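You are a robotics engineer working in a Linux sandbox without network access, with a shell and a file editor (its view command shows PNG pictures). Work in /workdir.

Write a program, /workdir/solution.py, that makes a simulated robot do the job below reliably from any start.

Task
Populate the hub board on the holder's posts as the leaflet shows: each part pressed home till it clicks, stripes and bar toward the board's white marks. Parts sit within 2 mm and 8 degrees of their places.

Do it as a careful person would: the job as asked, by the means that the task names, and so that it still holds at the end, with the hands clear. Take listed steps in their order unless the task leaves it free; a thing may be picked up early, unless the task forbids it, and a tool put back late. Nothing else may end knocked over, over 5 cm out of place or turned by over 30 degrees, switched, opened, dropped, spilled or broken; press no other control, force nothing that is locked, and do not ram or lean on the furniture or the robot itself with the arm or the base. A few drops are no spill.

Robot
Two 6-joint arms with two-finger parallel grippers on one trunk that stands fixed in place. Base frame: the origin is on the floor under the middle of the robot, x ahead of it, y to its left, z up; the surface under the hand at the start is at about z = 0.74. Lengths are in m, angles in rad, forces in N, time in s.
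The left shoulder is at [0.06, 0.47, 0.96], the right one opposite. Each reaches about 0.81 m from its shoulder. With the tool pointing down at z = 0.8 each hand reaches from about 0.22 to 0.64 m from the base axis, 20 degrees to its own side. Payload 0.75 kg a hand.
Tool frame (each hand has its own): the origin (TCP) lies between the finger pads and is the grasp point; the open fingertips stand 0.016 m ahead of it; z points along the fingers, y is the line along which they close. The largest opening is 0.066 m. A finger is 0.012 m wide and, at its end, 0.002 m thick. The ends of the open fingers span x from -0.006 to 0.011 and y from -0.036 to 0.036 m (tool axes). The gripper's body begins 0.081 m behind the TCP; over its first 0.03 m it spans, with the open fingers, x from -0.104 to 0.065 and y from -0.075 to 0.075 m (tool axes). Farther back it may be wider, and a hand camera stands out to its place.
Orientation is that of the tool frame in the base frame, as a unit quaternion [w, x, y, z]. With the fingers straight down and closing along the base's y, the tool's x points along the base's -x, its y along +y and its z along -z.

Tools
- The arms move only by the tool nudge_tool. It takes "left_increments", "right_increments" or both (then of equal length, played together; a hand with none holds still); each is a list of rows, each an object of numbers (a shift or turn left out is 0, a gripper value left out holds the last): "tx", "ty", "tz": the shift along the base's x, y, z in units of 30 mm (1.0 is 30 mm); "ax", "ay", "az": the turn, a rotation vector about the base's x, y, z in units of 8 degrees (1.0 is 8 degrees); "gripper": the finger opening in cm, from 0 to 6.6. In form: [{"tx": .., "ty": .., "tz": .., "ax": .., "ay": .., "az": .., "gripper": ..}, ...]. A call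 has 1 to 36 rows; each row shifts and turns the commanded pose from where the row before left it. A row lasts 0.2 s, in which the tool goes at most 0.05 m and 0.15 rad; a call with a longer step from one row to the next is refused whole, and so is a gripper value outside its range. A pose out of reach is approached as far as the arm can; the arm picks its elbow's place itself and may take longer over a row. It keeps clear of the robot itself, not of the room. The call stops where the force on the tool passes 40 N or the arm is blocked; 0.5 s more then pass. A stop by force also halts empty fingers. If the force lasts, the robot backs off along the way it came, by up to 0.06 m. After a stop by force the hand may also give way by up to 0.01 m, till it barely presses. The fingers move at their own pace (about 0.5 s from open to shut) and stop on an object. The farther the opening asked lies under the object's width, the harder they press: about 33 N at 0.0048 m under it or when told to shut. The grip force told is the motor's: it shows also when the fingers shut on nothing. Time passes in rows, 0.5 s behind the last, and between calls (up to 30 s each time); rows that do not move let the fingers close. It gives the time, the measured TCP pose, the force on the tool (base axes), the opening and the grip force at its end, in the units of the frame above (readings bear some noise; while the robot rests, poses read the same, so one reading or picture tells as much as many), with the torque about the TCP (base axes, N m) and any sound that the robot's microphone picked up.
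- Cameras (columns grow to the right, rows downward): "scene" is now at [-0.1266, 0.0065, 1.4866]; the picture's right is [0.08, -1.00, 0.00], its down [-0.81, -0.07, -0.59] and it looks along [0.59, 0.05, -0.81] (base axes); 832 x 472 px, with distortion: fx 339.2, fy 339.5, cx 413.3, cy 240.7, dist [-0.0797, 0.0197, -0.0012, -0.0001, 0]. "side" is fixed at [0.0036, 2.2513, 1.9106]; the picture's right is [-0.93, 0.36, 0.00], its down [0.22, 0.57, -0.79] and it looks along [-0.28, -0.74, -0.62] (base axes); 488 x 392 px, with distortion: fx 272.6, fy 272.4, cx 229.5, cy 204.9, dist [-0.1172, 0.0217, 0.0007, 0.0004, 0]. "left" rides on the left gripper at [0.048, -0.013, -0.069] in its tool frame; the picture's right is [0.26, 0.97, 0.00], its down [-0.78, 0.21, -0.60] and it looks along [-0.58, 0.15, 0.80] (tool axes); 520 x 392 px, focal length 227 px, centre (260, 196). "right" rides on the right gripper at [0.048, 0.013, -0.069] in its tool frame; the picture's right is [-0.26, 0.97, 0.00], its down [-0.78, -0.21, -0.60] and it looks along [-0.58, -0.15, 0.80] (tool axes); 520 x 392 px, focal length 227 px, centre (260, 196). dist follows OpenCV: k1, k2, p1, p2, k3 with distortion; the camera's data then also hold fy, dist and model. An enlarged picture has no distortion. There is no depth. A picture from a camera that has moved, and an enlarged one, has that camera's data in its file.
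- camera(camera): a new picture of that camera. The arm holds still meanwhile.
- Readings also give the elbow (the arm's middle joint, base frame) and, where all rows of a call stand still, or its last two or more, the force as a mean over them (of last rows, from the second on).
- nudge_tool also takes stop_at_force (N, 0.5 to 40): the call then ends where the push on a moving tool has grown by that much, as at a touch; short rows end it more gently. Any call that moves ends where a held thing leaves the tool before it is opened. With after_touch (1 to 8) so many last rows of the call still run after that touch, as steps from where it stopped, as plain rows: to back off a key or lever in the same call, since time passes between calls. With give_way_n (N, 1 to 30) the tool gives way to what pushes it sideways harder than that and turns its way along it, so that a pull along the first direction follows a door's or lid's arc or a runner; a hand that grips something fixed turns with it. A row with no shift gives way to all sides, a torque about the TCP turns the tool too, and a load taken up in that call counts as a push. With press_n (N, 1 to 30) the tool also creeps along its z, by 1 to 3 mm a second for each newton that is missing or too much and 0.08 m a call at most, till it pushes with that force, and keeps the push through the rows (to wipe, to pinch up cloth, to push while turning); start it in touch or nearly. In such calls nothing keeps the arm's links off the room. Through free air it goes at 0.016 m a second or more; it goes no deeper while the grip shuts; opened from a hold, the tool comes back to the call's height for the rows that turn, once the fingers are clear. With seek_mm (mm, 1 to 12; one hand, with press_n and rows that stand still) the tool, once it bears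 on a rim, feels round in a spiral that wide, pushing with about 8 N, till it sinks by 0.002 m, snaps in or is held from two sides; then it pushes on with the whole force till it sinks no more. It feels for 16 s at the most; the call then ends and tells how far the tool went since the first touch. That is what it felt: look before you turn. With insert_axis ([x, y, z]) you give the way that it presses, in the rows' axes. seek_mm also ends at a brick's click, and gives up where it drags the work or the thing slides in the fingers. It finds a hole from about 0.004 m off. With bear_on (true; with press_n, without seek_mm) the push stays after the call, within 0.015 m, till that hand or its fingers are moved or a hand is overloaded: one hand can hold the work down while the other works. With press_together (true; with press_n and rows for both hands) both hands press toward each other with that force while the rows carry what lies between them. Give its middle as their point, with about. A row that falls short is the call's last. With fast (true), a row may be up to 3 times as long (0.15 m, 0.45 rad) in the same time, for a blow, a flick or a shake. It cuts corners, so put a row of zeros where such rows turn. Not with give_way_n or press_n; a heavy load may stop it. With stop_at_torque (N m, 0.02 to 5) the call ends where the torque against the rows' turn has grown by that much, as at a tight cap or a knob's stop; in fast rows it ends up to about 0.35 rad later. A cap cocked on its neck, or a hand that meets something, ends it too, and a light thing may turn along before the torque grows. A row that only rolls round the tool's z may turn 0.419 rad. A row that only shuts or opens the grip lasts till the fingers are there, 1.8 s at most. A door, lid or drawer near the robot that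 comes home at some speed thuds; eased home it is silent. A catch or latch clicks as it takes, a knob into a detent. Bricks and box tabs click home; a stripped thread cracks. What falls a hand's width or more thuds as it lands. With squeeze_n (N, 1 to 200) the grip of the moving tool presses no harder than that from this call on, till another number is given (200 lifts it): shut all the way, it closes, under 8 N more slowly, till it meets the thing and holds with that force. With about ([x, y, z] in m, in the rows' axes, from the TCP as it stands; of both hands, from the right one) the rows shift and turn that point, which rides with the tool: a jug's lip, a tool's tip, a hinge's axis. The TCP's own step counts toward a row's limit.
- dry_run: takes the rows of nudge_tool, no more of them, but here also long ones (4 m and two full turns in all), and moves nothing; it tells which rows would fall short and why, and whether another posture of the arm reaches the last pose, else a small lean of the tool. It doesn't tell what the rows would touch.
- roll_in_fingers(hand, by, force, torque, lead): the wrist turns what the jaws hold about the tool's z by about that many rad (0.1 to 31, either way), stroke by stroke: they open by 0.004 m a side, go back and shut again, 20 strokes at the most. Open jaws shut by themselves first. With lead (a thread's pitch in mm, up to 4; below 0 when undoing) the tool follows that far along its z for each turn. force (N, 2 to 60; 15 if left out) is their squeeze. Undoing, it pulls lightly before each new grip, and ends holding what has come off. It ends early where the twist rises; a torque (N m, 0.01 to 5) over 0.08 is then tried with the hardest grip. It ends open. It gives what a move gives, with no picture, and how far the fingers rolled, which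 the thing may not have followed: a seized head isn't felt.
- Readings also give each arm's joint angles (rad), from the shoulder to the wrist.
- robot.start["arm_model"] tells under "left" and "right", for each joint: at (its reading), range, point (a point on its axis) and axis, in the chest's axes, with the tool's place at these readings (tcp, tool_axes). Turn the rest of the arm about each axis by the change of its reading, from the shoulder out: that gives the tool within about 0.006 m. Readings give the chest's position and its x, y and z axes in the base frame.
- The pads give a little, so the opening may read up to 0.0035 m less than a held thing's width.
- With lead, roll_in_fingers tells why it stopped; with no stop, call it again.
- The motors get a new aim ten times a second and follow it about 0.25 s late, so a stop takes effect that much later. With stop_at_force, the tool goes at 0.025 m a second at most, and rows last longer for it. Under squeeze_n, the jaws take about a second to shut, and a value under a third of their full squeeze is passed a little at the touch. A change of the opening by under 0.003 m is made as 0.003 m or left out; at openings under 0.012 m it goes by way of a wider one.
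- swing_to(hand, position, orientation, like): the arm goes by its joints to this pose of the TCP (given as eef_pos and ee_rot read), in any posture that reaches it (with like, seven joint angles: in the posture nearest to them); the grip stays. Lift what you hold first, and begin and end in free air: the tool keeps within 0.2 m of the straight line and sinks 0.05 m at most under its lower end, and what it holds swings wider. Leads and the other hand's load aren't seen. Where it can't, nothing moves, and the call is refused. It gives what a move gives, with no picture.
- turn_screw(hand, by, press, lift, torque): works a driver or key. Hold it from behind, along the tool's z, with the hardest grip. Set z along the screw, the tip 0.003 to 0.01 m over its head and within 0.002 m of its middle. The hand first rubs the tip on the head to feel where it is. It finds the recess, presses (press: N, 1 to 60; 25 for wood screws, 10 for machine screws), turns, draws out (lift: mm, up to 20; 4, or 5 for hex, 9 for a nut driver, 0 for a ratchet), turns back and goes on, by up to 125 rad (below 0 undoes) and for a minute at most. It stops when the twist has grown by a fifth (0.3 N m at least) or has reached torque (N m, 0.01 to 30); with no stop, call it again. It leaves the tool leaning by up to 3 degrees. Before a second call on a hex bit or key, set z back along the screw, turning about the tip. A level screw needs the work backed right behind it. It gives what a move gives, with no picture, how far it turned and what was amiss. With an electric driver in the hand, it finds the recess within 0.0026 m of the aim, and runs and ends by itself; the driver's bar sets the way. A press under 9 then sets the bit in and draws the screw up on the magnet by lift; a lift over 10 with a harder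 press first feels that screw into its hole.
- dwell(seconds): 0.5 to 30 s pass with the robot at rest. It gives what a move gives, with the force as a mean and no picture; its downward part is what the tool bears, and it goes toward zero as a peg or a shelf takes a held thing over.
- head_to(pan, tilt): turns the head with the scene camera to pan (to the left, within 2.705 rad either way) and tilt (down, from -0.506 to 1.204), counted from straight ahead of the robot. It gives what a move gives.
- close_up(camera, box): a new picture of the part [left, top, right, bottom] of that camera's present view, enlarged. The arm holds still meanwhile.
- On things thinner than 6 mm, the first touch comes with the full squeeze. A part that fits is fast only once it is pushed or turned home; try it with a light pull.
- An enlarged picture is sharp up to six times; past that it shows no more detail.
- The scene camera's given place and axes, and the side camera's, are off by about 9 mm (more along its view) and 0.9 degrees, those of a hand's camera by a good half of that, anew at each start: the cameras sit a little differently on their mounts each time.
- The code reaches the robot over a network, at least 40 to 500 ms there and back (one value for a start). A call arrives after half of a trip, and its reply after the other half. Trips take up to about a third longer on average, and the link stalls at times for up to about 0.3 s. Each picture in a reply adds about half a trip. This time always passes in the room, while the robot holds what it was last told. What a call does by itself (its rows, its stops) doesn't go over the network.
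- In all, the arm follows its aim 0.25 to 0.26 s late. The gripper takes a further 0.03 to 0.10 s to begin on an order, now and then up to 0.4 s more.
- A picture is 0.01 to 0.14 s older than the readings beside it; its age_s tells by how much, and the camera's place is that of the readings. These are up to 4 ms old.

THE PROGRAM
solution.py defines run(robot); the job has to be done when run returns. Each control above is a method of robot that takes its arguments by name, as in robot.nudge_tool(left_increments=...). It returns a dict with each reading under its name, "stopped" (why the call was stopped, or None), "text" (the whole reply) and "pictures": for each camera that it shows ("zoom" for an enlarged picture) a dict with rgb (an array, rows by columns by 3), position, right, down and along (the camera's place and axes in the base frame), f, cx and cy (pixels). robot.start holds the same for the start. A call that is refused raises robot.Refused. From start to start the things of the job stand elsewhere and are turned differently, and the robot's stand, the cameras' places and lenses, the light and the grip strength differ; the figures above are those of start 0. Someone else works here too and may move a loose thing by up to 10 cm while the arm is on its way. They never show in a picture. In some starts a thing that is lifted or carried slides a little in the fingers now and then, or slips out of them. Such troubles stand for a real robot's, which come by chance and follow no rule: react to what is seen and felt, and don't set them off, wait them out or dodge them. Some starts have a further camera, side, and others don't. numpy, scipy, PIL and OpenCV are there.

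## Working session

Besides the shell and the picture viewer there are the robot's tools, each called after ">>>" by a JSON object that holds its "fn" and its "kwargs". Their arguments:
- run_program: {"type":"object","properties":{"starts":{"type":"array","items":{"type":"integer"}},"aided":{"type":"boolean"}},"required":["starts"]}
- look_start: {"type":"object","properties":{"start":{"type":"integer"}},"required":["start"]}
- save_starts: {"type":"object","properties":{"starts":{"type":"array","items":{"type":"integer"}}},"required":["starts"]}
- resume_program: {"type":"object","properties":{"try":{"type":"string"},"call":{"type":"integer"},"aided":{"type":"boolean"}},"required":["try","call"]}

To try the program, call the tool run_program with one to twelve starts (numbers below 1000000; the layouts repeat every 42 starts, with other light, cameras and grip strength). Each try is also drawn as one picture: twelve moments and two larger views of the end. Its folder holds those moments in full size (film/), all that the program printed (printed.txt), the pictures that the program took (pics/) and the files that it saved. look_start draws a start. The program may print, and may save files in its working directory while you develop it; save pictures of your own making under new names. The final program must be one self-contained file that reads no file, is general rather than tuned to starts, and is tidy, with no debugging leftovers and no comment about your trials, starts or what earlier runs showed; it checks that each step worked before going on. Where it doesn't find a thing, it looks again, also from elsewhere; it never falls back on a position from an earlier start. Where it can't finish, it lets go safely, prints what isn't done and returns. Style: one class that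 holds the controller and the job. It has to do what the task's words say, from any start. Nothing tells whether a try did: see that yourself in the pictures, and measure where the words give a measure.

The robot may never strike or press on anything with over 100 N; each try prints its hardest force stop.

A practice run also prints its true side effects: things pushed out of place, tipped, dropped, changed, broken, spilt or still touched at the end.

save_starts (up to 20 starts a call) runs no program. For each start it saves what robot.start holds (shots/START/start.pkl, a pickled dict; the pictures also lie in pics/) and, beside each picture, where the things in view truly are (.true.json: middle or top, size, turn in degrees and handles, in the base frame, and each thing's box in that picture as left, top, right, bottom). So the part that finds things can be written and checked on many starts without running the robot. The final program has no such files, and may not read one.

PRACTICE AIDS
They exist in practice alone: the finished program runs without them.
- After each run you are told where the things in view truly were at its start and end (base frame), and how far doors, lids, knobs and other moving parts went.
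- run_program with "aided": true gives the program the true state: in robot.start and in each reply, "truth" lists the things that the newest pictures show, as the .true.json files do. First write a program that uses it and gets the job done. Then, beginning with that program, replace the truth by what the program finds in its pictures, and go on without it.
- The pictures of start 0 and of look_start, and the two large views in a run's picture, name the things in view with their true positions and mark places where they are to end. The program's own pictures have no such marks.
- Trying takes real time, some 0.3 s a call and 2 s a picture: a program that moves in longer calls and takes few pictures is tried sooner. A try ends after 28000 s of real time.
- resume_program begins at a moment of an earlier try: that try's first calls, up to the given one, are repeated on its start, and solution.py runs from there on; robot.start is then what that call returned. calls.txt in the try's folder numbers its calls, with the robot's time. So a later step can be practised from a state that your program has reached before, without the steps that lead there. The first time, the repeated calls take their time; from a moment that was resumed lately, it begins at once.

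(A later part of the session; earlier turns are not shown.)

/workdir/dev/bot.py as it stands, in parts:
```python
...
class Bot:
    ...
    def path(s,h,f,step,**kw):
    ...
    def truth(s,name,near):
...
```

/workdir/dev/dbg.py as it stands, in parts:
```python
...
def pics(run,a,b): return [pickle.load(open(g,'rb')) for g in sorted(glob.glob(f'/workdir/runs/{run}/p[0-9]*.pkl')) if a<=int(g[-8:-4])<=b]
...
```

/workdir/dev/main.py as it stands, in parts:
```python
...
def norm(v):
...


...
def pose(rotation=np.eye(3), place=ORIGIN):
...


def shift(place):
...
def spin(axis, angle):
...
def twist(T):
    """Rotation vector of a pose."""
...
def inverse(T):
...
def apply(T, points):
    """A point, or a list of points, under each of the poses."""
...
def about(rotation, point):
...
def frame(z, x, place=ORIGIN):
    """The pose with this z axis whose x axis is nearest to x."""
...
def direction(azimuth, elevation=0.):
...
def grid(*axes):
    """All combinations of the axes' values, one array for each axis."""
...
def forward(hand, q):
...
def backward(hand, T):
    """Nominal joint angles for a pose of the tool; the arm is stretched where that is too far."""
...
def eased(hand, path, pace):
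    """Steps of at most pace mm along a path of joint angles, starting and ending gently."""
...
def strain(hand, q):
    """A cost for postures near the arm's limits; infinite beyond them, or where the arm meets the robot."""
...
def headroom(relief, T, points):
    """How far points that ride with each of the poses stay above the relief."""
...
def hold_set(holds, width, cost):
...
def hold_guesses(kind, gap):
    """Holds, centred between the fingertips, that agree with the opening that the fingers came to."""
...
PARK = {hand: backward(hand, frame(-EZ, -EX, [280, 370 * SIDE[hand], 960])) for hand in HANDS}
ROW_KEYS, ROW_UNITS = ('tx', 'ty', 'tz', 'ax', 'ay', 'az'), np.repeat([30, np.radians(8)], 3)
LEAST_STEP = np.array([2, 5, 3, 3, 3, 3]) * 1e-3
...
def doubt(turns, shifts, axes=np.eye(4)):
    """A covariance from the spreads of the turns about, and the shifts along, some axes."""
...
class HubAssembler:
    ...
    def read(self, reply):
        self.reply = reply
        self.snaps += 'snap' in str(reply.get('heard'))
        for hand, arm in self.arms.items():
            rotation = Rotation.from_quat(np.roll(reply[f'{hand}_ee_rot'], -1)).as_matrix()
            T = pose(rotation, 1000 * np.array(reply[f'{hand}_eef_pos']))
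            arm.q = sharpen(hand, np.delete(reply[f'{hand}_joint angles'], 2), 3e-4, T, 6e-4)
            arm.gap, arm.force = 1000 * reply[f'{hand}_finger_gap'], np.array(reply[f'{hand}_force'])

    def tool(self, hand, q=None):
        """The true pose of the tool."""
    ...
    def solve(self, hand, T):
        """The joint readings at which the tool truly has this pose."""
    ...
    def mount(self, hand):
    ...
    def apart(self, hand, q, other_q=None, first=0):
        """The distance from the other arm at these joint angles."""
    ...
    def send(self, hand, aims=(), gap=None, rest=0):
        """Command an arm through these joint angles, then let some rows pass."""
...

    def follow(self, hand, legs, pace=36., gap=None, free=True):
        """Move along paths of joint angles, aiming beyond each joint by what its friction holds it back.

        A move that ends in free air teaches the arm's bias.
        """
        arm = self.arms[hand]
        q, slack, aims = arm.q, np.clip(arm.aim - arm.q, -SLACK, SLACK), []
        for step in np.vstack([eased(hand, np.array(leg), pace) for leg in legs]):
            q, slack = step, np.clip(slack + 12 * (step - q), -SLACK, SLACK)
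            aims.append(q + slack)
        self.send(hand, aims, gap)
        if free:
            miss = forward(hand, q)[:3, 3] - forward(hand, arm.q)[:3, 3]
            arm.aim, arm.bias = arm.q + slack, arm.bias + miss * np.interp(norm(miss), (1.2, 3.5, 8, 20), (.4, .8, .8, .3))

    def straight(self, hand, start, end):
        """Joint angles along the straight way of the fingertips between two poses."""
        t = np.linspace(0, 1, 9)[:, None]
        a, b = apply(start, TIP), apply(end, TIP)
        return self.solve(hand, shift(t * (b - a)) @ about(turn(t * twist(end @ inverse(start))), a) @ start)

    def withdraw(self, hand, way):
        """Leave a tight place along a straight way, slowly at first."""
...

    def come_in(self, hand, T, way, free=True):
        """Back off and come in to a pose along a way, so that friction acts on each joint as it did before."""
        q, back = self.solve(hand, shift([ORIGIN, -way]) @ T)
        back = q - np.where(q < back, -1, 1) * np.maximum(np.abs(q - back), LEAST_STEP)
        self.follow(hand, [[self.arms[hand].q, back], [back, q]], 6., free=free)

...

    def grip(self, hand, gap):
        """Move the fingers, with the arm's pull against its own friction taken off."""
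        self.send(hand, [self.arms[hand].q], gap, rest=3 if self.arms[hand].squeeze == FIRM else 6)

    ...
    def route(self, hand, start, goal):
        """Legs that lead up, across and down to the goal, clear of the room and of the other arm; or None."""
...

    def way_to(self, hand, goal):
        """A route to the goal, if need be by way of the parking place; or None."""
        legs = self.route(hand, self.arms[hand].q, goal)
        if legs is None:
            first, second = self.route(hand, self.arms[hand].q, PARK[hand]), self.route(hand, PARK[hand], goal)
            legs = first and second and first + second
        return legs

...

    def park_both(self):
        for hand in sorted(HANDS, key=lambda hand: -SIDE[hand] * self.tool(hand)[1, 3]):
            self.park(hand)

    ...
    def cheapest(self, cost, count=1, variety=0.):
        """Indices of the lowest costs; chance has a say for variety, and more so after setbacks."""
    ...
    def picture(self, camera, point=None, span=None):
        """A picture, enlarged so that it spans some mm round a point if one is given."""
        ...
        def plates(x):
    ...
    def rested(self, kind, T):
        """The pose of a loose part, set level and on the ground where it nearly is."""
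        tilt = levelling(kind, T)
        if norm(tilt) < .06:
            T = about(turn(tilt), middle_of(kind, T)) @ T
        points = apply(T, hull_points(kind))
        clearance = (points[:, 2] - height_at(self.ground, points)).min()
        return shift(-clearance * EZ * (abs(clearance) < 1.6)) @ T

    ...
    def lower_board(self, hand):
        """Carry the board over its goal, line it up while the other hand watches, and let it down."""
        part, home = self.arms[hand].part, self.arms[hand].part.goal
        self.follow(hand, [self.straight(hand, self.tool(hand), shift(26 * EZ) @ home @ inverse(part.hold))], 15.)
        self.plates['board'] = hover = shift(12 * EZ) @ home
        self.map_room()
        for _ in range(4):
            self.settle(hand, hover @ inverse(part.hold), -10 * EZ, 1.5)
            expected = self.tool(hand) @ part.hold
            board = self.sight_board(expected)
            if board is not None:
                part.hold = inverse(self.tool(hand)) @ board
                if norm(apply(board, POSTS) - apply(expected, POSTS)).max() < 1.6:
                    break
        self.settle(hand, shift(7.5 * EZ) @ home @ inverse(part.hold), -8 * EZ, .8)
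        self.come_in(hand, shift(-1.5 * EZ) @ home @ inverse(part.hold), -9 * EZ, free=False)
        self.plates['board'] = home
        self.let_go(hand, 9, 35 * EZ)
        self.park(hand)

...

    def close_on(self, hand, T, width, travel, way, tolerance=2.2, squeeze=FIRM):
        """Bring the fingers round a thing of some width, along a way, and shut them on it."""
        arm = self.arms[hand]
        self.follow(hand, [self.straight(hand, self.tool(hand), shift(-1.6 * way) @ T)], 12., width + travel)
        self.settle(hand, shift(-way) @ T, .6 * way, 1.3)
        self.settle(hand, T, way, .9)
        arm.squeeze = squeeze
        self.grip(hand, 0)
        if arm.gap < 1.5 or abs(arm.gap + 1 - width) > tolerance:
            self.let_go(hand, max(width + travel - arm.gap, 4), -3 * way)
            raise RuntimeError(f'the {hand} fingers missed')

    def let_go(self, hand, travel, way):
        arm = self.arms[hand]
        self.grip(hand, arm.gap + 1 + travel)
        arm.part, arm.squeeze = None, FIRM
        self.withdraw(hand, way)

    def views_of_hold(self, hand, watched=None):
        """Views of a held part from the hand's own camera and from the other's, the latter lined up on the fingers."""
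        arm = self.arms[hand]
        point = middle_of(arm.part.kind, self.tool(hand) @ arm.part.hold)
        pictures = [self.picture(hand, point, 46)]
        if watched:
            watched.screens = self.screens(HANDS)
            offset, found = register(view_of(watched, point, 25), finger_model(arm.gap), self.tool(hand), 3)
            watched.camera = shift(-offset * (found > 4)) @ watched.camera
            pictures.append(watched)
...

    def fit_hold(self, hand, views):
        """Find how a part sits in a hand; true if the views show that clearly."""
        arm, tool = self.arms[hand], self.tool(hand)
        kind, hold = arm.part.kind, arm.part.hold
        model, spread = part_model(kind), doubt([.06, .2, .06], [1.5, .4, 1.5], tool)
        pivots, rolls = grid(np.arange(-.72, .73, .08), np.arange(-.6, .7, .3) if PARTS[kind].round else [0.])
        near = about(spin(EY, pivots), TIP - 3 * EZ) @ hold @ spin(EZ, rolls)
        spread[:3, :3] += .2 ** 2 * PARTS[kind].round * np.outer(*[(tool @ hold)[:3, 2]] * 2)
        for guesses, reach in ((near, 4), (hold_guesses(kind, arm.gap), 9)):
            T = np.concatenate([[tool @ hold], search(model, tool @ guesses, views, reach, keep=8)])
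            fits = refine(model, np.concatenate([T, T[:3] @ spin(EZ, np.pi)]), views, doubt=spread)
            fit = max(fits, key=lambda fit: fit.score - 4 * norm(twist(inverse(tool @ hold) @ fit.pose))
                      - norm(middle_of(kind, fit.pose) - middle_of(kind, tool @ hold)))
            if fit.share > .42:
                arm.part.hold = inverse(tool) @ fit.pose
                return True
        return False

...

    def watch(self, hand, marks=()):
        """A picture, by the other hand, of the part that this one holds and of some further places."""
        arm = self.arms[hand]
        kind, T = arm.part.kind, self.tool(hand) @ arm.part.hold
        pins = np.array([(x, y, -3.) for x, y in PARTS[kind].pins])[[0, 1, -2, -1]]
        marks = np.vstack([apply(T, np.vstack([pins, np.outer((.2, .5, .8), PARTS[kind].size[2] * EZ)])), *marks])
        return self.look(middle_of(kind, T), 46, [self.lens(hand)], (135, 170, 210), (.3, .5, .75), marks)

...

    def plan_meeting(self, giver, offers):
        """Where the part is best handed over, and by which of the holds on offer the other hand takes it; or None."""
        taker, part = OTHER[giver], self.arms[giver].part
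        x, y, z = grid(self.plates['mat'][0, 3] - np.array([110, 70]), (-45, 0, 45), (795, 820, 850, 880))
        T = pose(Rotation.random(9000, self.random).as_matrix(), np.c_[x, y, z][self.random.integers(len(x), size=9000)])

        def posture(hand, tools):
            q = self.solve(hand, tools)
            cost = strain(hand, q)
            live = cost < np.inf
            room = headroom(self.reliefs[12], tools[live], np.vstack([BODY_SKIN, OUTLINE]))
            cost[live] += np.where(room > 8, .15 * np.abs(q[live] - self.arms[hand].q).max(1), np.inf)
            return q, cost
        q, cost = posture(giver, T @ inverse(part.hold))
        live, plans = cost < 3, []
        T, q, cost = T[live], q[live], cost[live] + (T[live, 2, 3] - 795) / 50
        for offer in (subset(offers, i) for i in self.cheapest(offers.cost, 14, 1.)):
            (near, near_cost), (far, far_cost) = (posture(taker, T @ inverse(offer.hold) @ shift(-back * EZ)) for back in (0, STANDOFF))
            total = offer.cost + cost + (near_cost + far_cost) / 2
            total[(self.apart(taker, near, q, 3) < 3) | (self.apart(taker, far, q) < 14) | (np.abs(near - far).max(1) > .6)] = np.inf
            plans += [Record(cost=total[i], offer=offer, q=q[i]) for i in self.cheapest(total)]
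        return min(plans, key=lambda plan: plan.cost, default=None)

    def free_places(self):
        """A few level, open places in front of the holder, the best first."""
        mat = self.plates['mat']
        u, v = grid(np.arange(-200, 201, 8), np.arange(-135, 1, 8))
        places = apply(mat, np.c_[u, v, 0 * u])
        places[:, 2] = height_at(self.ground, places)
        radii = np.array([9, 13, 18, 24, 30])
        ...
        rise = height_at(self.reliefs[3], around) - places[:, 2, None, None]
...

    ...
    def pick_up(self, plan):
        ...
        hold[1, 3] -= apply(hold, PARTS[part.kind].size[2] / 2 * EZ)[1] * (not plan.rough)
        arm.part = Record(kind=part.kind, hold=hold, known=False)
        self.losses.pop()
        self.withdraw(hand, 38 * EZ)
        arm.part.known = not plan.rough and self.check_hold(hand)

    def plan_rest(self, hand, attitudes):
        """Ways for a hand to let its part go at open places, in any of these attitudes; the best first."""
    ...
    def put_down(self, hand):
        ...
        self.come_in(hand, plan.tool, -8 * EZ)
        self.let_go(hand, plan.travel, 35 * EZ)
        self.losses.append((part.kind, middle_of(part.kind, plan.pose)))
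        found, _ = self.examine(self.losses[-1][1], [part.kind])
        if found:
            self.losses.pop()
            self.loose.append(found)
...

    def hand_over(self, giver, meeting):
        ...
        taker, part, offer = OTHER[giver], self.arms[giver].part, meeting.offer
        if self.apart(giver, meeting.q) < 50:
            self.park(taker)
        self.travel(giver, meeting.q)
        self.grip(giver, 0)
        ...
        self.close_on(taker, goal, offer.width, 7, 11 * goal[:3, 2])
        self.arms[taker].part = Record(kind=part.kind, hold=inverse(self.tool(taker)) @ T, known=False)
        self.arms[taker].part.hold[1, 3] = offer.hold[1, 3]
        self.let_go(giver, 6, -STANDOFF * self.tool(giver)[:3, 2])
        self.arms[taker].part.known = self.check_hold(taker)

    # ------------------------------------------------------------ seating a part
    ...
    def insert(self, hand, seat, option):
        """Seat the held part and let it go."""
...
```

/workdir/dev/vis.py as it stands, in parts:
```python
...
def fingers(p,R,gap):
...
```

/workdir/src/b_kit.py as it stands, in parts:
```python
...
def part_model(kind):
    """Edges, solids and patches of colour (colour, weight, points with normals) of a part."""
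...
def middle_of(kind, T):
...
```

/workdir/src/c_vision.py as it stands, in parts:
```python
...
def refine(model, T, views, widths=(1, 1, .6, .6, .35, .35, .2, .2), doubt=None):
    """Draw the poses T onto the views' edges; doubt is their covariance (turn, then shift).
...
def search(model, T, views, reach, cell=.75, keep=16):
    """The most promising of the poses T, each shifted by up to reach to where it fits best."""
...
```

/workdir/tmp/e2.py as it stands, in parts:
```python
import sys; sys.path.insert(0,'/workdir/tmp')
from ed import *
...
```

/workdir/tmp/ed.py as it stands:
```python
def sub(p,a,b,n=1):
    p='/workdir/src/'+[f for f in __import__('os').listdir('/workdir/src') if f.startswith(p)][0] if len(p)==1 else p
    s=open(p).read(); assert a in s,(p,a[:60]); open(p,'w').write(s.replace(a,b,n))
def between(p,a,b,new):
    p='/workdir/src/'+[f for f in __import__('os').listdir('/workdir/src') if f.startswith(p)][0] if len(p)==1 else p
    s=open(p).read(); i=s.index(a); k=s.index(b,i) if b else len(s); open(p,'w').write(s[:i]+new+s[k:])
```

```bash
cd /workdir && grep -h "board d" runs/040_*/log.txt | sed 's/\[/ /g; s/\]/ /g' | awk '{d=sqrt($5*$5+$6*$6); s=$12; b=int(s*20)/20; n[b]++; if(d>1.5) big[b]++; if(d>3) vb[b]++} END{for(k in n) print k, n[k], big[k]+0, vb[k]+0}' | sort -n; awk '/STAGE \(.chip/,/STAGE \(.crystal/' runs/040_start0/log.txt | grep -v "CK real\|settle" | cut -c1-230 | head -40
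```

```text
0 17 0 0
0.05 24 0 0
0.1 73 2 2
0.15 28 1 0
0.2 14 1 1
0.25 13 2 0
0.3 6 3 2
0.35 5 1 0
0.4 9 1 0
0.45 9 1 1
0.5 28 1 0
0.55 55 4 1
0.6 58 0 0
0.65 45 3 0
0.7 19 0 0
0.75 3 0 0
174 t455 STAGE ('chip', 0, 40) {}
174 t455 PICK right chip [ 258. -168.  746.] cost 12.8 own 2.8  tilt 10 hz 0.98 w 22 9.0 bite [11.17  2.82]
176 t470   last fit 0.77
181 t480   closed gap 20.7 for 22.0 err [-0.33  0.51  0.02] [ 0. -0. -0.]
183 t482   hold r chip True views 1 share 0.66 len 178 d [ 0.08 -0.09  0.28] rot [-0.01 -0.01 -0.  ] mid [ 0.2  -0.1  10.92] gap 20.7 bite [9.34 2.2 ]
183 t482 PUT right
193 t522 examine [362.  -7. 756.] chip [361.1  -5.7 756.4] [ 0. -0. -1.] beside 0.01 chip:107/0.72
193 t522 PICK left chip [361.  -6. 756.] cost 9.5 own 3.0  tilt 0 hz 1.00 w 19 9.0 bite [15.46  0.81]
196 t536   last fit 0.72
201 t546   closed gap 17.8 for 19.0 err [ 0.8  -0.66  0.85] [-0.  0. -0.]
203 t548   hold l chip True views 1 share 0.68 len 202 d [-0.62  0.04  1.  ] rot [ 0.   -0.03 -0.  ] mid [ 0.7   0.03 11.14] gap 17.8 bite [12.15  3.11]
203 t548 HANDOVER from left cost 4.7 offer 3.6 at [378.  54. 824.] w 22
210 t567   hold l chip True views 2 share 0.66 len 370 d [ 0.21  0.02 -0.41] rot [0.   0.02 0.  ] mid [ 0.91  0.04 10.73] gap 17.8 bite [16.16  3.17]
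210 t567   last fit 0.66
215 t577   closed gap 20.7 for 22.0 err [-0.25 -0.3  -0.03] [ 0. -0. -0.]
218 t581   hold r chip True views 1 share 0.72 len 149 d [-0.46 -0.11 -0.14] rot [ 0.    0.   -0.01] mid [-2.19 -0.1  16.06] gap 20.7 bite [14.43  0.33]
218 t581 INSERT right ('chip', 0, 40) cost 2.2 tilt 40 q3 0.97 travel 9.0
224 t600   hold r chip True views 2 share 0.67 len 220 d [ 0.62 -0.24 -1.07] rot [-0.01  0.01  0.  ] mid [-1.57 -0.35 14.98] gap 20.7 bite [22.04  0.37]
224 t600   board d [-0.5  -0.05  1.27] [ 0.55 -3.86  0.63] share 0.55 | tips [-1.64  1.01  6.57] rot [ 0.01 -0.01 -0.01]
229 t612   feel 0.8,0.6,-0.3/0/6N -0.7,0.3,-4.6/-2/3N
233 t616   hold r chip True views 2 share 0.58 len 233 d [-0.5   0.27  0.06] rot [ 0.01 -0.09 -0.  ] mid [-2.07 -0.08 15.04] gap 20.7 bite [20.71  1.03]
233 t616   board d [ 0.99 -1.31  0.09] [ 1.91  0.54 -5.33] share 0.51 | tips [-2.38 -0.68 -5.16] rot [-0.08  0.01  0.01]
238 t628   feel 0.1,2.3,-0.5/1/7N -0.4,-0.7,-4.7/2/5N
241 t629   hold r chip True views 2 share 0.67 len 218 d [ 0.08 -0.06  0.45] rot [0.01 0.08 0.01] mid [-1.99 -0.15 15.49] gap 20.7 bite [17.88  0.27]
241 t629   board d [ 1.28 -0.21 -0.97] [ 1.85  3.87 -5.83] share 0.57 | tips [-2.53  0.47 -3.86] rot [0.08 0.01 0.01]
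245 t639   feel 1.7,0.2,-2.7/1/3N
248 t640   hold r chip True views 2 share 0.66 len 219 d [ 0.3   0.12 -0.47] rot [-0.01 -0.   -0.01] mid [-1.69 -0.03 15.02] gap 20.7 bite [21.24  0.39]
248 t640   board d [ 0.94 -0.55  0.03] [-2.06 -1.93 -1.29] share 0.53 | tips [-1.98  2.12 -2.79] rot [ 0.   -0.01 -0.  ]
254 t655   feel 0.6,0.5,-3.8/3/2N
258 t657   hold r chip True views 2 share 0.64 len 223 d [-0.22 -0.17  0.46] rot [0.03 0.   0.02] mid [-1.91 -0.2  15.48] gap 20.7 bite [18.24  0.39]
258 t657   board d [ 0.15 -1.42  0.28] [-0.12  1.41 -4.52] share 0.56 | tips [-2.76  2.12 -4.25] rot [0.   0.03 0.  ]
267 t677   feel 0.9,1.5,1.0/4/8N 1.7,2.2,1.4/3/6N 0.0,0.7,0.8/5/7N 0.2,0.7,0.7/4/7N 1.2,-2.7,-3.7/-2/4N
271 t680   hold r chip True views 2 share 0.64 len 223 d [ 0.11 -0.06  0.04] rot [-0.01  0.01 -0.01] mid [-1.8  -0.26 15.52] gap 20.7 bite [18.41  0.36]
271 t680   board d [ 1.17 -1.02  0.07] [-1.25  0.43 -3.76] share 0.55 | tips [ 0.06  2.05 -4.47] rot [0.03 0.01 0.  ]
282 t704   feel 0.1,2.0,0.6/7/7N -0.6,0.9,-0.5/5/7N -0.0,0.0,-1.0/6/6N -1.1,-0.8,-1.0/6/7N -0.6,-0.3,-0.8/3/6N 1.3,1.7,-0.1/8/7N -1.1,-0.8,-1.3/7/6N -0.7,-0.2,-1.2/8/7N
292 t722   board d [ 2.5  -2.75  0.  ] [-0.92 -0.5  17.99] share 0.23 | tips [ 361.5  -219.88  164.54] rot [ 0.    1.01 -2.96]
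292 t722 TROUBLE the board is not where it was
293 t724 INSERT right ('chip', 0, 40) cost 2.1 tilt 39 q3 1.01 travel 9.0
305 t758   board d [-0.5  0.   0. ] [ 0.    0.   -1.51] share 0.23 | tips [ 361.14 -219.34  166.91] rot [ 0.02  1.   -2.96]
305 t758 TROUBLE the board is not where it was
```

```bash
cd /workdir && cat > tmp/w1.py <<'E'
import sys; sys.path.insert(0,'/workdir/dev')
from dbg import *
run,a,b=sys.argv[1],int(sys.argv[2]),int(sys.argv[3])
for p in pics(run,a,b):
    if p.truth:
        t=p.truth if isinstance(p.truth,list) else p.truth.get('things',p.truth)
        print(p.n,p.hand,[(x.get('name'),x.get('middle') or x.get('top'),x.get('turn')) for x in t if any(k in str(x.get('name')) for k in sys.argv[4:])])
E
python tmp/w1.py 040_start0 218 272 holder board chip | cut -c1-300; for s in 7 2 31 24 33 10 11; do echo == $s; awk '/STAGE \(.chip/,/STAGE \(.crystal/' runs/040_start$s/log.txt | grep "INSERT\|feel\|press\|board d" | cut -c1-170 | head -8; done
```

```text
218 right [('large hub board', None, None), ('chip module', None, None)]
223 left [('large hub board', None, None), ('chip module', None, None)]
224 right [('large hub board', None, None), ('chip module', None, None)]
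232 left [('large hub board', None, None), ('chip module', None, None)]
233 right [('large hub board', None, None), ('chip module', None, None)]
240 left [('large hub board', None, None), ('chip module', None, None)]
241 right [('large hub board', None, None), ('chip module', None, None)]
247 left [('large hub board', None, None), ('chip module', None, None)]
248 right [('large hub board', None, None), ('chip module', None, None)]
257 left [('large hub board', None, None), ('chip module', None, None)]
258 right [('large hub board', None, None), ('chip module', None, None)]
270 left [('large hub board', None, None), ('chip module', None, None)]
271 right [('large hub board', None, None), ('chip module', None, None)]
== 7
232 t563 INSERT right ('chip', 0, 40) cost 2.6 tilt 10 q3 1.02 travel 9.0
238 t576   board d [-0.46  0.44  0.23] [-0.93 -1.54  0.69] share 0.67 | tips [ 0.83 -0.61  6.28] rot [ 0.01  0.   -0.01]
244 t589   feel 0.0,0.8,-0.2/-1/8N -0.4,0.3,-0.2/-1/10N -0.3,0.5,-0.3/1/12N -1.3,0.2,-4.3/2/5N
248 t592   board d [-0.36  0.58  0.26] [-0.58  1.41  2.  ] share 0.57 | tips [ 1.55 -3.31 -4.33] rot [-0.01 -0.01  0.  ]
260 t618   feel -0.3,0.8,-0.1/4/8N 0.9,0.1,-0.2/3/9N 0.1,0.1,-3.1/4/4N
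264 t620   board d [ 0.6  -0.78 -0.27] [ 2.45 -2.16  0.21] share 0.52 | tips [ 0.29 -0.22 -3.27] rot [-0.    0.    0.01]
273 t631   press way 3.2 0.8,0.7,-0.5/5N 0.9,0.7,-1.0/8N 0.8,0.7,-0.9/11N 0.8,0.6,-1.0/14N 0.8,0.5,-1.2/17N 0.8,0.6,-1.4/20N 0.9,0.6,-1.5/25N 1.0,0.6,-1.5/27N 0.9,0.6,-2.
== 2
302 t871 INSERT left ('chip', 0, 40) cost 4.2 tilt 21 q3 1.22 travel 4.0
308 t886   board d [0.39 0.5  0.32] [-0.53 -0.19  3.54] share 0.71 | tips [ 1.28 -1.25  7.54] rot [-0.   -0.01 -0.02]
310 t892   feel 2.0,-0.2,-2.2/7/6N
313 t894   board d [ 0.17 -0.1   0.11] [-2.71  0.29  1.38] share 0.67 | tips [-0.29  2.15 -2.1 ] rot [ 0.01 -0.    0.  ]
321 t913   feel 0.5,-1.4,-0.0/-1/10N -0.5,0.8,-3.5/-2/3N
324 t915   board d [-0.5  -0.48  0.4 ] [1.37 0.28 0.92] share 0.64 | tips [-0.58 -0.15 -4.37] rot [-0.01  0.    0.  ]
329 t923   press way 2.1 -0.1,-0.2,-0.3/6N -0.2,-0.0,-0.3/7N -0.2,0.0,-0.3/10N -0.3,-0.1,-0.5/16N 0.1,-0.3,-1.1/18N
== 31
230 t594 INSERT left ('chip', 0, 40) cost 4.1 tilt 25 q3 0.94 travel 9.0
237 t612   board d [ 0.26  0.43 -0.04] [0.15 3.6  3.71] share 0.52 | tips [-1.65  0.28  4.39] rot [ 0.01  0.05 -0.  ]
242 t624   feel 0.4,0.2,-3.4/-0/5N
246 t626   board d [-0.65 -0.57  0.76] [-4.17 -1.57 -1.15] share 0.49 | tips [-0.1   0.36 -4.03] rot [0.01 0.   0.  ]
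252 t633   press way 2.5 -0.1,0.0,-0.7/5N -0.1,-0.0,-1.5/9N -0.1,-0.0,-1.4/12N -0.1,0.1,-1.4/14N -0.3,0.2,-1.5/18N -0.3,0.0,-2.6/20N
== 24
274 t627 INSERT left ('chip', 0, 40) cost 11.2 tilt 40 q3 0.68 travel 3.0
281 t640   board d [-0.22  0.21  1.06] [ 0.53  0.59 -1.35] share 0.61 | tips [3.12 2.62 7.84] rot [0.04 0.   0.01]
284 t647   feel -0.5,-1.6,-3.5/-4/5N
288 t649   board d [-0.29 -0.29 -0.43] [ 1.57 -2.84 -3.2 ] share 0.57 | tips [ 1.94 -0.71 -3.75] rot [-0.09  0.02 -0.01]
293 t659   feel 1.0,-0.7,-3.1/-2/3N
297 t662   board d [-0.87 -0.82 -0.24] [2.98 0.11 2.25] share 0.56 | tips [ 1.92  1.99 -2.78] rot [ 0.03 -0.01 -0.  ]
303 t674   feel 1.1,-2.5,0.5/-4/7N 0.3,1.9,-1.6/0/6N
307 t677   board d [-1.98 -1.77  1.46] [-2.64 -1.69 -7.4 ] share 0.39 | tips [ 0.24  2.41 -3.2 ] rot [ 0.04 -0.05 -0.  ]
== 33
313 t837 INSERT left ('chip', 0, 40) cost 2.1 tilt 39 q3 0.97 travel 9.0
319 t848   board d [-0.49  0.31  0.54] [ 0.41  1.95 -2.72] share 0.59 | tips [1.67 0.13 6.2 ] rot [-0.03 -0.    0.  ]
323 t857   feel 0.3,0.5,-4.4/2/4N
326 t858   board d [-0.07  0.05 -0.1 ] [ 0.08 -1.39 -2.39] share 0.58 | tips [ 0.42  0.44 -4.11] rot [ 0.01 -0.02  0.  ]
329 t862   press way 2.4 -0.2,-0.1,-0.7/7N -0.2,0.1,-0.9/10N -0.1,0.3,-2.3/13N
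== 10
344 t902 INSERT left ('chip', 0, 40) cost 2.2 tilt 40 q3 0.99 travel 9.0
350 t913   board d [0.1  0.35 0.22] [ 1.88  1.72 -1.36] share 0.62 | tips [1.34 2.49 7.74] rot [-0.01 -0.01 -0.  ]
354 t922   feel 1.4,-1.5,-0.2/2/5N -3.1,1.1,-4.0/4/4N
357 t924   board d [-1.04 -0.04  0.49] [-2.63 -1.1  -1.72] share 0.56 | tips [-3.13 -4.08 -6.28] rot [-0.01 -0.01  0.01]
365 t941   feel 1.2,-1.6,-0.2/-1/6N 0.0,0.9,-4.2/2/4N
369 t943   board d [ 0.08 -0.17  0.05] [ 0.65  0.72 -0.77] share 0.52 | tips [ 0.09 -0.26 -4.73] rot [-0.01 -0.04 -0.01]
377 t952   press way 1.8 0.3,0.4,-0.4/8N 0.2,0.3,-0.7/11N 0.3,0.4,-0.7/13N 0.2,0.4,-0.8/15N 0.2,0.4,-0.9/18N 0.0,0.4,-1.0/20N 0.0,0.4,-1.1/25N 0.2,0.2,-1.9/27N
== 11
231 t544 INSERT left ('chip', 0, 40) cost 2.6 tilt 39 q3 1.01 travel 9.0
237 t555   board d [-0.19 -0.25  0.94] [ 2.36  4.07 -2.73] share 0.55 | tips [2.22 2.49 9.76] rot [ 0.01 -0.01  0.  ]
243 t568   feel 0.7,0.1,-5.9/-1/4N
247 t570   board d [ 0.45  0.26 -0.83] [0.59 0.09 4.4 ] share 0.58 | tips [ 0.22  1.6  -5.  ] rot [ 0.11 -0.01 -0.  ]
256 t589   feel 0.8,-0.4,-0.4/4/5N 1.3,-2.4,0.2/2/3N 0.8,-0.2,0.3/4/3N 1.2,1.3,0.8/5/4N -0.0,-0.5,-0.3/3/6N -0.1,-1.3,-0.6/1/5N -2.4,1.5,-2.8/4/3N
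259 t590   board d [-0.91 -1.02  0.15] [-1.3  -1.48  0.52] share 0.55 | tips [-3.27 -4.14 -6.28] rot [-0.11 -0.    0.01]
265 t603   feel 1.0,-1.3,-0.5/-2/7N 0.3,0.9,-4.7/5/4N
269 t605   board d [ 0.09 -0.01 -0.1 ] [-1.4  -2.32 -1.81] share 0.58 | tips [ 0.04  0.11 -4.79] rot [-0.01 -0.03  0.  ]
```

```bash
cd /workdir && grep -n -i "TEXT" runs/040_start11/log.txt | cut -c1-200 | head -12; tmp/sum.sh 040_start11 | cut -c1-1200 | sed -n 1,14p; grep -h "TEXT" runs/040_*/log.txt | sed 's/.*TEXT//' | cut -c1-60 | sed 's/[0-9.]\+/#/g' | sort | uniq -c | sort -rn | head -20
```

```text
81:277 t614 TEXT heard: snap
94:292 t662 TEXT stopped in row 4 (left hand): the held thing left the tool; the commanded pose is now the measured one
121:349 t776 TEXT heard: snap
166:454 t1027 TEXT heard: snap
168:455 t1028 TEXT stopped in row 2 (right hand): the force on the tool passed its limit at 40 N (the readings are from after the stop); the commanded pose is now the measured one
178:476 t1068 TEXT heard: pop
232:638 t1467 TEXT heard: thud, thud
233:638 t1467 TEXT stopped in row 16 (right hand): the held thing left the tool; the commanded pose is now the measured one
236:639 t1468 TEXT heard: thud
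267:700 t1626 TEXT right hand out of reach, approached as far as the arm can: row 9 (row 9: the arm would meet the robot's body; short by 0.008 m and 0.0 rad)
270:703 t1630 TEXT right hand out of reach, approached as far as the arm can: row 1 (row 1: the arm would meet the robot's body; short by 0.008 m and 0.0 rad)
271:705 t1632 TEXT right hand out of reach, approached as far as the arm can: row 1 (row 1: the arm would meet the robot's body; short by 0.004 m and 0.0 rad)
 x1;
@ calibrate chip: 1, crystal: 1, fuse: 4, small_ca :: x1;
@ survey chip: 1, crystal: 1, fuse: 4, small_cap:  :: x1;
@ bring_near host: 1 :: x1;
@ mount_board host: 1 :: x1;
@ survey host: 1 :: x1;
@ bring_near  :: x1;
@ (chip, 0, 40)  :: 191 PICK r chip [589 -91 755] c11.7 o1.7  t40 hz -0.77 w 22 9.0; 202 PUT r; 214 PICK l chip [350 54 755] c3.9 o2.3  t40 hz -0.77 w 22 9.0; 231 INS l c2.6 t39 q3 1.01; 279 ;
@ (crystal, 0, 16)  :: 279 PICK l crystal [360 95 752] c11.9 o1.9  t0 hz -0.00 w 10.3 9.0; 290 PUT l; 292 !! the l arm fell short: stopped in row 4 (left hand): the held thing left the to; 300 PICK r crystal [349 1 752] c8.6 o3.3  t0 hz -0.00 w 10.3 9.0; 314 HO r c2.9; 330 INS l c2.0 t40 q3 1.08; 351 ;
@ (fuse, 42, -23)  :: 351 PICK r fuse [393 17 754] c8.9 o7.4  t50 hz -0.77 w 8.4 9.0; 365 !! the r fingers missed; 383 PICK r fuse [ 323 -196 742] c11.0 o3.6  t0 hz -0.00 w 8.4 9.0; 385 !! a fuse is not where it was; 397 PICK l fuse [321 150 742] c10.4 o4.2  t0 hz -0.00 w 8.4 9.0; 407 HO l c3.7; 416 !! a fuse cannot be handed over as it is held; x1; 434 INS r c3.5 t42 q3 1.09; 455 !! the r arm fell short: stopped in row 2 (right hand): the force on the tool pas; 457 ;
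@ (fuse, 14, -23)  :: 457 INS r c5.2 t46 q3 0.99; 468 !! the board is not where it was; x26; 637 GIVE UP advance ((fuse, 14, -23),) the board is not where it was; 637 PUT r; 638 !! the r arm fell short: stopped in row 16 (right hand): the held thing l the too; 640 ;
@ (fuse, -14, -23)  :: 640 PICK r fuse [ 323 -291 742] c10.4 o3.8  t0 hz -0.00 w 8.4 9.0; 648 HO r c6.7; 656 !! a fuse cannot be handed over as it is held; 658 PUT r; 668 PICK r fuse [351 -83 752] c10.1 o4.2  t0 hz -0.00 w 8.4 9.0; 685 HO r c3.9; 700 !! the r arm fell short: out of reach; 726 GIVE UP advance ((fuse, -14, -23),) the r arm fell short: out of reach; 726 PUT l; 739 ;
@ (fuse, -42, -23)  :: 739 PICK l fuse [349 -74 754] c5.6 o3.6  t50 hz -0.77 w 4.0 9.0; 749 INS l c2.0 t34 q3 1.40; 761 !! the board is not where it was; x24; 917 GIVE UP advance ((fuse, -42, -23),) the board is not where it was; 917 PUT l; 928 ;
@ (small_cap, 42, -4)  :: 928 PICK r small_cap [ 497 -209 744] c9.2 o2.5  t0 hz -0.00 w 7.9 9.0; 942 HO r c3.7; 957 INS l c5.0 t42 q3 1.23; 970 !! the board is not where it was; x22; 1113 GIVE UP advance ((small_cap, 42, -4),) the board is not where it was; 1113 PUT l; 1123 ;
     72  right hand out of reach, approached as far as the arm can: 
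     64  heard: snap
      3  stopped in row # (left hand): the force on the tool passed 
      1  stopped in row # (right hand): the held thing left the tool
      1  stopped in row # (right hand): the held thing left the too
      1  stopped in row # (right hand): the force on the tool passed
      1  stopped in row # (left hand): the held thing left the tool;
      1  heard: thud, thud
      1  heard: thud
      1  heard: pop, thud
      1  heard: pop
```

```bash
cd /workdir && cat > tmp/e1.py <<'E'
import sys; sys.path.insert(0,'/workdir/tmp')
from ed import *
# parking / ways out
sub('e',"ROW_KEYS,","WAIT = {hand: backward(hand, frame(-EZ, -EX, [400, 300 * SIDE[hand], 850])) for hand in HANDS}\nROW_KEYS,")
sub('e',"""            arm.gap, arm.force = 1000 * reply[f'{hand}_finger_gap'], np.array(reply[f'{hand}_force'])
""","""            arm.gap, arm.force = 1000 * reply[f'{hand}_finger_gap'], np.array(reply[f'{hand}_force'])
            arm.pinching = reply[f'{hand}_grip_force'] > 1
""")
between('e',"    def follow(","    def straight(",'''    def follow(self, hand, legs, pace=36., gap=None, learning=1.):
        """Move along paths of joint angles, aiming beyond each joint by what its friction holds it back.

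        A move that ends in free air teaches the arm's bias.
        """
        arm = self.arms[hand]
        q, slack, aims = arm.q, np.clip(arm.aim - arm.q, -SLACK, SLACK), []
        for step in np.vstack([eased(hand, np.array(leg), pace) for leg in legs]):
            q, slack = step, np.clip(slack + 12 * (step - q), -SLACK, SLACK)
            aims.append(q + slack)
        self.send(hand, aims, gap)
        if learning:
            miss = forward(hand, q)[:3, 3] - forward(hand, arm.q)[:3, 3]
            gain = learning * np.interp(norm(miss), (1.2, 3.5, 8, 20), (.4, .8, .8, .3))
            arm.aim, arm.bias = arm.q + slack, arm.bias + gain * miss

''')
between('e',"    def come_in(","    def grip(",'''    def come_in(self, hand, T, way, learning=1.):
        """Back off and come in to a pose along a way, so that friction acts on each joint as it did before."""
        q, back = self.solve(hand, shift([ORIGIN, -way]) @ T)
        back = q - np.where(q < back, -1, 1) * np.maximum(np.abs(q - back), LEAST_STEP)
        self.follow(hand, [[self.arms[hand].q, back], [back, q]], 6., learning=learning)

    def settle(self, hand, T, way, tolerance, tries=5):
        """Come in to a pose until the fingertips are there within the tolerance; true if they get there."""
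        for attempt in range(tries):
            self.come_in(hand, T, way, 1. if attempt < 2 else .55)
            if norm((apply(T, TIP) - apply(self.tool(hand), TIP)) * [1, 1, 1.4]) < tolerance * (1 + .12 * attempt):
                return True
        return False

''')
between('e',"    def way_to(","    def park_both(",'''    def in_free_air(self, hand, tools):
        """Joint angles for these poses of the tool, and their strain, which is infinite close to the table."""
        q = self.solve(hand, tools)
        cost = strain(hand, q)
        live = cost < np.inf
        cost[live] += np.where(headroom(self.reliefs[12], tools[live], np.vstack([BODY_SKIN, OUTLINE])) > 8, 0, np.inf)
        return q, cost

    def way_out(self, hand):
        """A short straight leg that takes a hand well away from the other arm."""
        T = self.tool(hand)
        ends = shift(70 * direction(*grid(np.arange(12) * np.pi / 6, (0., .5, 1., 1.4)))) @ T
        legs = np.array([self.straight(hand, T, end) for end in ends])
        room = self.apart(hand, legs)
        return legs[np.argmin(np.minimum(self.in_free_air(hand, ends)[1], 99) - room[:, -1] / 10 - room.min(1))]

    def berth(self, hand):
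        """Where a hand stands aside: an empty one out of the head's sight, a loaded one low over the table."""
        return (PARK if self.arms[hand].part is None else WAIT)[hand]

    def way_to(self, hand, goal):
        """A route to the goal, if need be away from the other arm first, or by way of the berth; or None."""
        start, berth, out = self.arms[hand].q, self.berth(hand), self.way_out(hand)
        for legs, stops in (([], [start, goal]), ([out], [out[-1], goal]), ([], [start, berth, goal]),
                            ([out], [out[-1], berth, goal])):
            routes = [self.route(hand, a, b) for a, b in zip(stops, stops[1:])]
            if all(routes):
                return sum(routes, legs)
        return None

    def travel(self, hand, goal, gap=None):
        """Go to these joint angles; the other arm, if empty, is parked when it is in the way."""
        legs = self.route(hand, self.arms[hand].q, goal)
        if legs is None:
            if self.arms[OTHER[hand]].part is None:
                self.park(OTHER[hand])
            legs = self.way_to(hand, goal)
        if legs is None:
            raise RuntimeError(f'no way for the {hand} arm')
        self.follow(hand, legs, gap=gap)

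    def park(self, hand):
        berth = self.berth(hand)
        if np.abs(self.arms[hand].q - berth).max() > .1:
            out = self.way_out(hand)
            self.follow(hand, self.way_to(hand, berth) or [out, [out[-1], berth]])

''')
# gripping
between('f',"    def close_on(",None,'''    def close_on(self, hand, T, width, travel, way, tolerance=2.2, squeeze=FIRM):
        """Bring the fingers round a thing of some width, along a way, and shut them on it."""
        arm = self.arms[hand]
        self.follow(hand, [self.straight(hand, self.tool(hand), shift(-1.6 * way) @ T)], 12., width + travel)
        self.settle(hand, shift(-way) @ T, .6 * way, 1.3)
        if not self.settle(hand, T, way, .9, 11):
            self.withdraw(hand, -3 * way)
            raise RuntimeError(f'the {hand} hand does not get to its place')
        arm.squeeze = squeeze
        self.grip(hand, 0)
        if arm.gap < 1.5 or abs(arm.gap + 1 - width) > tolerance:
            self.let_go(hand, max(width + travel - arm.gap, 4))
            self.withdraw(hand, -3 * way)
            raise RuntimeError(f'the {hand} fingers missed')

    def let_go(self, hand, travel):
        arm = self.arms[hand]
        arm.part = None
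        self.grip(hand, arm.gap + 1 + travel)
        arm.squeeze = FIRM

    def draw_apart(self, hand):
        """Draw an open hand back from the part that the other one holds, or else the part out of its fingers."""
        way = -STANDOFF * self.tool(hand)[:3, 2]
        own, other = (self.in_free_air(h, shift([w]) @ self.tool(h))[1][0] for h, w in ((hand, way), (OTHER[hand], -way)))
        self.withdraw(*((OTHER[hand], -way) if other + 3 < own else (hand, way)))
''')
sub('f',"""-9 * EZ, free=False)
        self.plates['board'] = home
        self.let_go(hand, 9, 35 * EZ)
""","""-9 * EZ, 0)
        self.plates['board'] = home
        self.let_go(hand, 9)
        self.withdraw(hand, 35 * EZ)
""")
sub('f',"self.settle(hand, shift(7.5 * EZ) @ home @ inverse(part.hold), -8 * EZ, .8)","self.settle(hand, shift(7.5 * EZ) @ home @ inverse(part.hold), -8 * EZ, .8, 11)")
sub('f',"abs(clearance) < 1.6","abs(clearance) < 3")
# holds
between('g',"    def fit_hold(","    def watch(",'''    def fit_hold(self, hand, views, from_below=False):
        """Find how a part sits in a hand; true if the views show that clearly.

        How the coil is turned about its axis shows only from below; other views leave that as it is.
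        """
        arm, tool = self.arms[hand], self.tool(hand)
        kind, hold = arm.part.kind, arm.part.hold
        model, spread, blind = part_model(kind), doubt([.06, .2, .06], [1.5, .4, 1.5], tool), kind == 'coil' and not from_below
        rolls = np.arange(0, np.pi, .2) if from_below else np.arange(-.6, .7, .3) if PARTS[kind].round and not blind else [0.]
        pivots, rolls = grid(np.arange(-.72, .73, .08), rolls)
        near = about(spin(EY, pivots), TIP - 3 * EZ) @ hold @ spin(EZ, rolls)
        spread[:3, :3] += .2 ** 2 * rolls.any() * np.outer(*[(tool @ hold)[:3, 2]] * 2)
        for guesses, reach in ((near, 4), (hold_guesses(kind, arm.gap), 9)):
            T = np.concatenate([[tool @ hold], search(model, tool @ guesses, views, reach, keep=8)])
            fits = refine(model, np.concatenate([T, T[:3] @ spin(EZ, np.pi)]), views, doubt=spread)
            fit = max(fits, key=lambda fit: fit.score - norm(middle_of(kind, fit.pose) - middle_of(kind, tool @ hold))
                      - 4 * norm(twist(inverse(tool @ hold) @ fit.pose) * [1, 1, not from_below]))
            if fit.share > .42:
                arm.part.hold = inverse(tool) @ fit.pose @ spin(EZ, -blind * twist(inverse(tool @ hold) @ fit.pose)[2])
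                return True
        return False

    def check_hold(self, hand):
        """Measure a hand's hold, with the other hand's help if need be; true if that succeeds."""
        part = self.arms[hand].part
        made_out = self.fit_hold(hand, self.views_of_hold(hand))
        for _ in range(2):
            if not made_out:
                made_out = self.fit_hold(hand, self.views_of_hold(hand, self.watch(hand)))
                self.setbacks += not made_out
        if made_out and part.kind == 'coil':
            return self.fit_hold(hand, self.views_of_hold(hand, self.show_pins(hand)), True)
        return made_out

    def show_pins(self, hand):
        """Turn a held part's pins toward the other hand's camera, and take a picture of them."""
        other, part = OTHER[hand], self.arms[hand].part
        around, slant = grid(np.arange(12) * np.pi / 6, (.55, .7))
        views = self.mount(other) @ spin(EX, .4) @ shift(150 * EZ) @ spin(EZ, around) @ spin(EX, slant)
        meeting = self.plan_meeting(hand, hold_set(views, 0., 0.), 0)
        if meeting is None:
            raise RuntimeError(f'the pins of the {part.kind} cannot be looked at')
        self.make_room(hand, meeting.q, 50)
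        self.travel(hand, meeting.q)
        T = self.tool(hand) @ part.hold
        self.travel(other, self.solve(other, T @ inverse(meeting.offer.hold)), 66)
        return self.picture(other, middle_of(part.kind, T), 46)

    def make_room(self, hand, q, distance):
        """Park the other arm if it is within some distance of where this one is to go."""
        if self.apart(hand, q) < distance:
            self.park(OTHER[hand])

''')
between('g',"    def plan_meeting(","    def free_places(",'''    def plan_meeting(self, giver, offers, standoff=STANDOFF):
        """Where the hands best meet, and by which of the holds on offer the other one comes to the part; or None."""
        taker, part = OTHER[giver], self.arms[giver].part
        x, y, z = grid(self.plates['mat'][0, 3] - np.array([110, 70]), (-45, 0, 45), (795, 820, 850, 880))
        T = pose(Rotation.random(9000, self.random).as_matrix(), np.c_[x, y, z][self.random.integers(len(x), size=9000)])

        def postures(hand, tools):
            (near, near_cost), (far, far_cost) = (self.in_free_air(hand, tools @ shift(-back * EZ)) for back in (0, standoff))
            cost = (near_cost + far_cost) / 2 + .15 * np.abs(near - self.arms[hand].q).max(1)
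            return near, far, np.where(np.abs(near - far).max(1) < .6, cost, np.inf)
        q, _, cost = postures(giver, T @ inverse(part.hold))
        live, plans = cost < 3, []
        T, q, cost = T[live], q[live], cost[live] + (T[live, 2, 3] - 795) / 50
        for offer in (subset(offers, i) for i in self.cheapest(offers.cost, 14, 1.)):
            near, far, total = postures(taker, T @ inverse(offer.hold))
            total += offer.cost + cost
            total[(self.apart(taker, near, q, 3) < 3) | (self.apart(taker, far, q) < 14)] = np.inf
            plans += [Record(cost=total[i], offer=offer, q=q[i]) for i in self.cheapest(total)]
        return min(plans, key=lambda plan: plan.cost, default=None)

''')
sub('g',"arm.part = Record(kind=part.kind, hold=hold, known=False)","arm.part = Record(kind=part.kind, hold=hold, known=False if plan.rough else None)")
sub('g',"""        self.withdraw(hand, 38 * EZ)
        arm.part.known = not plan.rough and self.check_hold(hand)
""","""        self.withdraw(hand, 38 * EZ)
        if not plan.rough:
            self.fit_hold(hand, self.views_of_hold(hand))
""")
sub('g',"        self.let_go(hand, plan.travel, 35 * EZ)\n        self.losses.append((part.kind, middle_of(part.kind, plan.pose)))\n","        self.losses.append((part.kind, middle_of(part.kind, plan.pose)))\n        self.let_go(hand, plan.travel)\n        self.withdraw(hand, 35 * EZ)\n")
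sub('g',"""        if self.apart(giver, meeting.q) < 50:
            self.park(taker)
""","""        self.make_room(giver, meeting.q, 50)
""")
sub('g',"hold=inverse(self.tool(taker)) @ T, known=False)","hold=inverse(self.tool(taker)) @ T, known=None)")
sub('g',"""        self.let_go(giver, 6, -STANDOFF * self.tool(giver)[:3, 2])
        self.arms[taker].part.known = self.check_hold(taker)
""","""        self.let_go(giver, 6)
        self.draw_apart(giver)
""")
E
python tmp/e1.py && grep -n "known" src/*.py | grep -v "known, \|known =\|def " | head -20
```

```text
src/a_geom.py:164:    """Roughly known joint angles, improved by a reading of the tool's nominal pose."""
src/e_job.py:223:        """Draw the ground, and reliefs with margins of some mm, from all that is known to be on the table."""
src/e_job.py:408:                    gain = np.linalg.slogdet(known + information)[1] - .8 * self.effort(hand, q) - 3 * misses[name]
src/f_find.py:5:        """The kinds of the parts that are neither on the board, nor in a hand, nor known to lie about."""
src/f_find.py:7:        return Counter(seat[0] for seat in SEATS if seat not in self.filled) - Counter(part.kind for part in known)
src/f_find.py:40:        """Views of a point, without the edges of known parts."""
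src/f_find.py:42:        for view, (kind, T) in product(views, known):
src/f_find.py:75:            spots = [spot for spot in spots if (norm(known - spot.point) > 12).all()]
src/f_find.py:83:            if part and self.missing()[part.kind] and (norm(known - middle_of(part.kind, part.pose)) > 7).all():
src/g_parts.py:181:        arm.part = Record(kind=part.kind, hold=hold, known=False if plan.rough else None)
src/g_parts.py:238:        if not part.known or cost.min(initial=np.inf) == np.inf:
src/g_parts.py:244:        self.arms[taker].part = Record(kind=part.kind, hold=inverse(self.tool(taker)) @ T, known=None)
src/g_parts.py:345:        if part.known and part.kind == kind:
```

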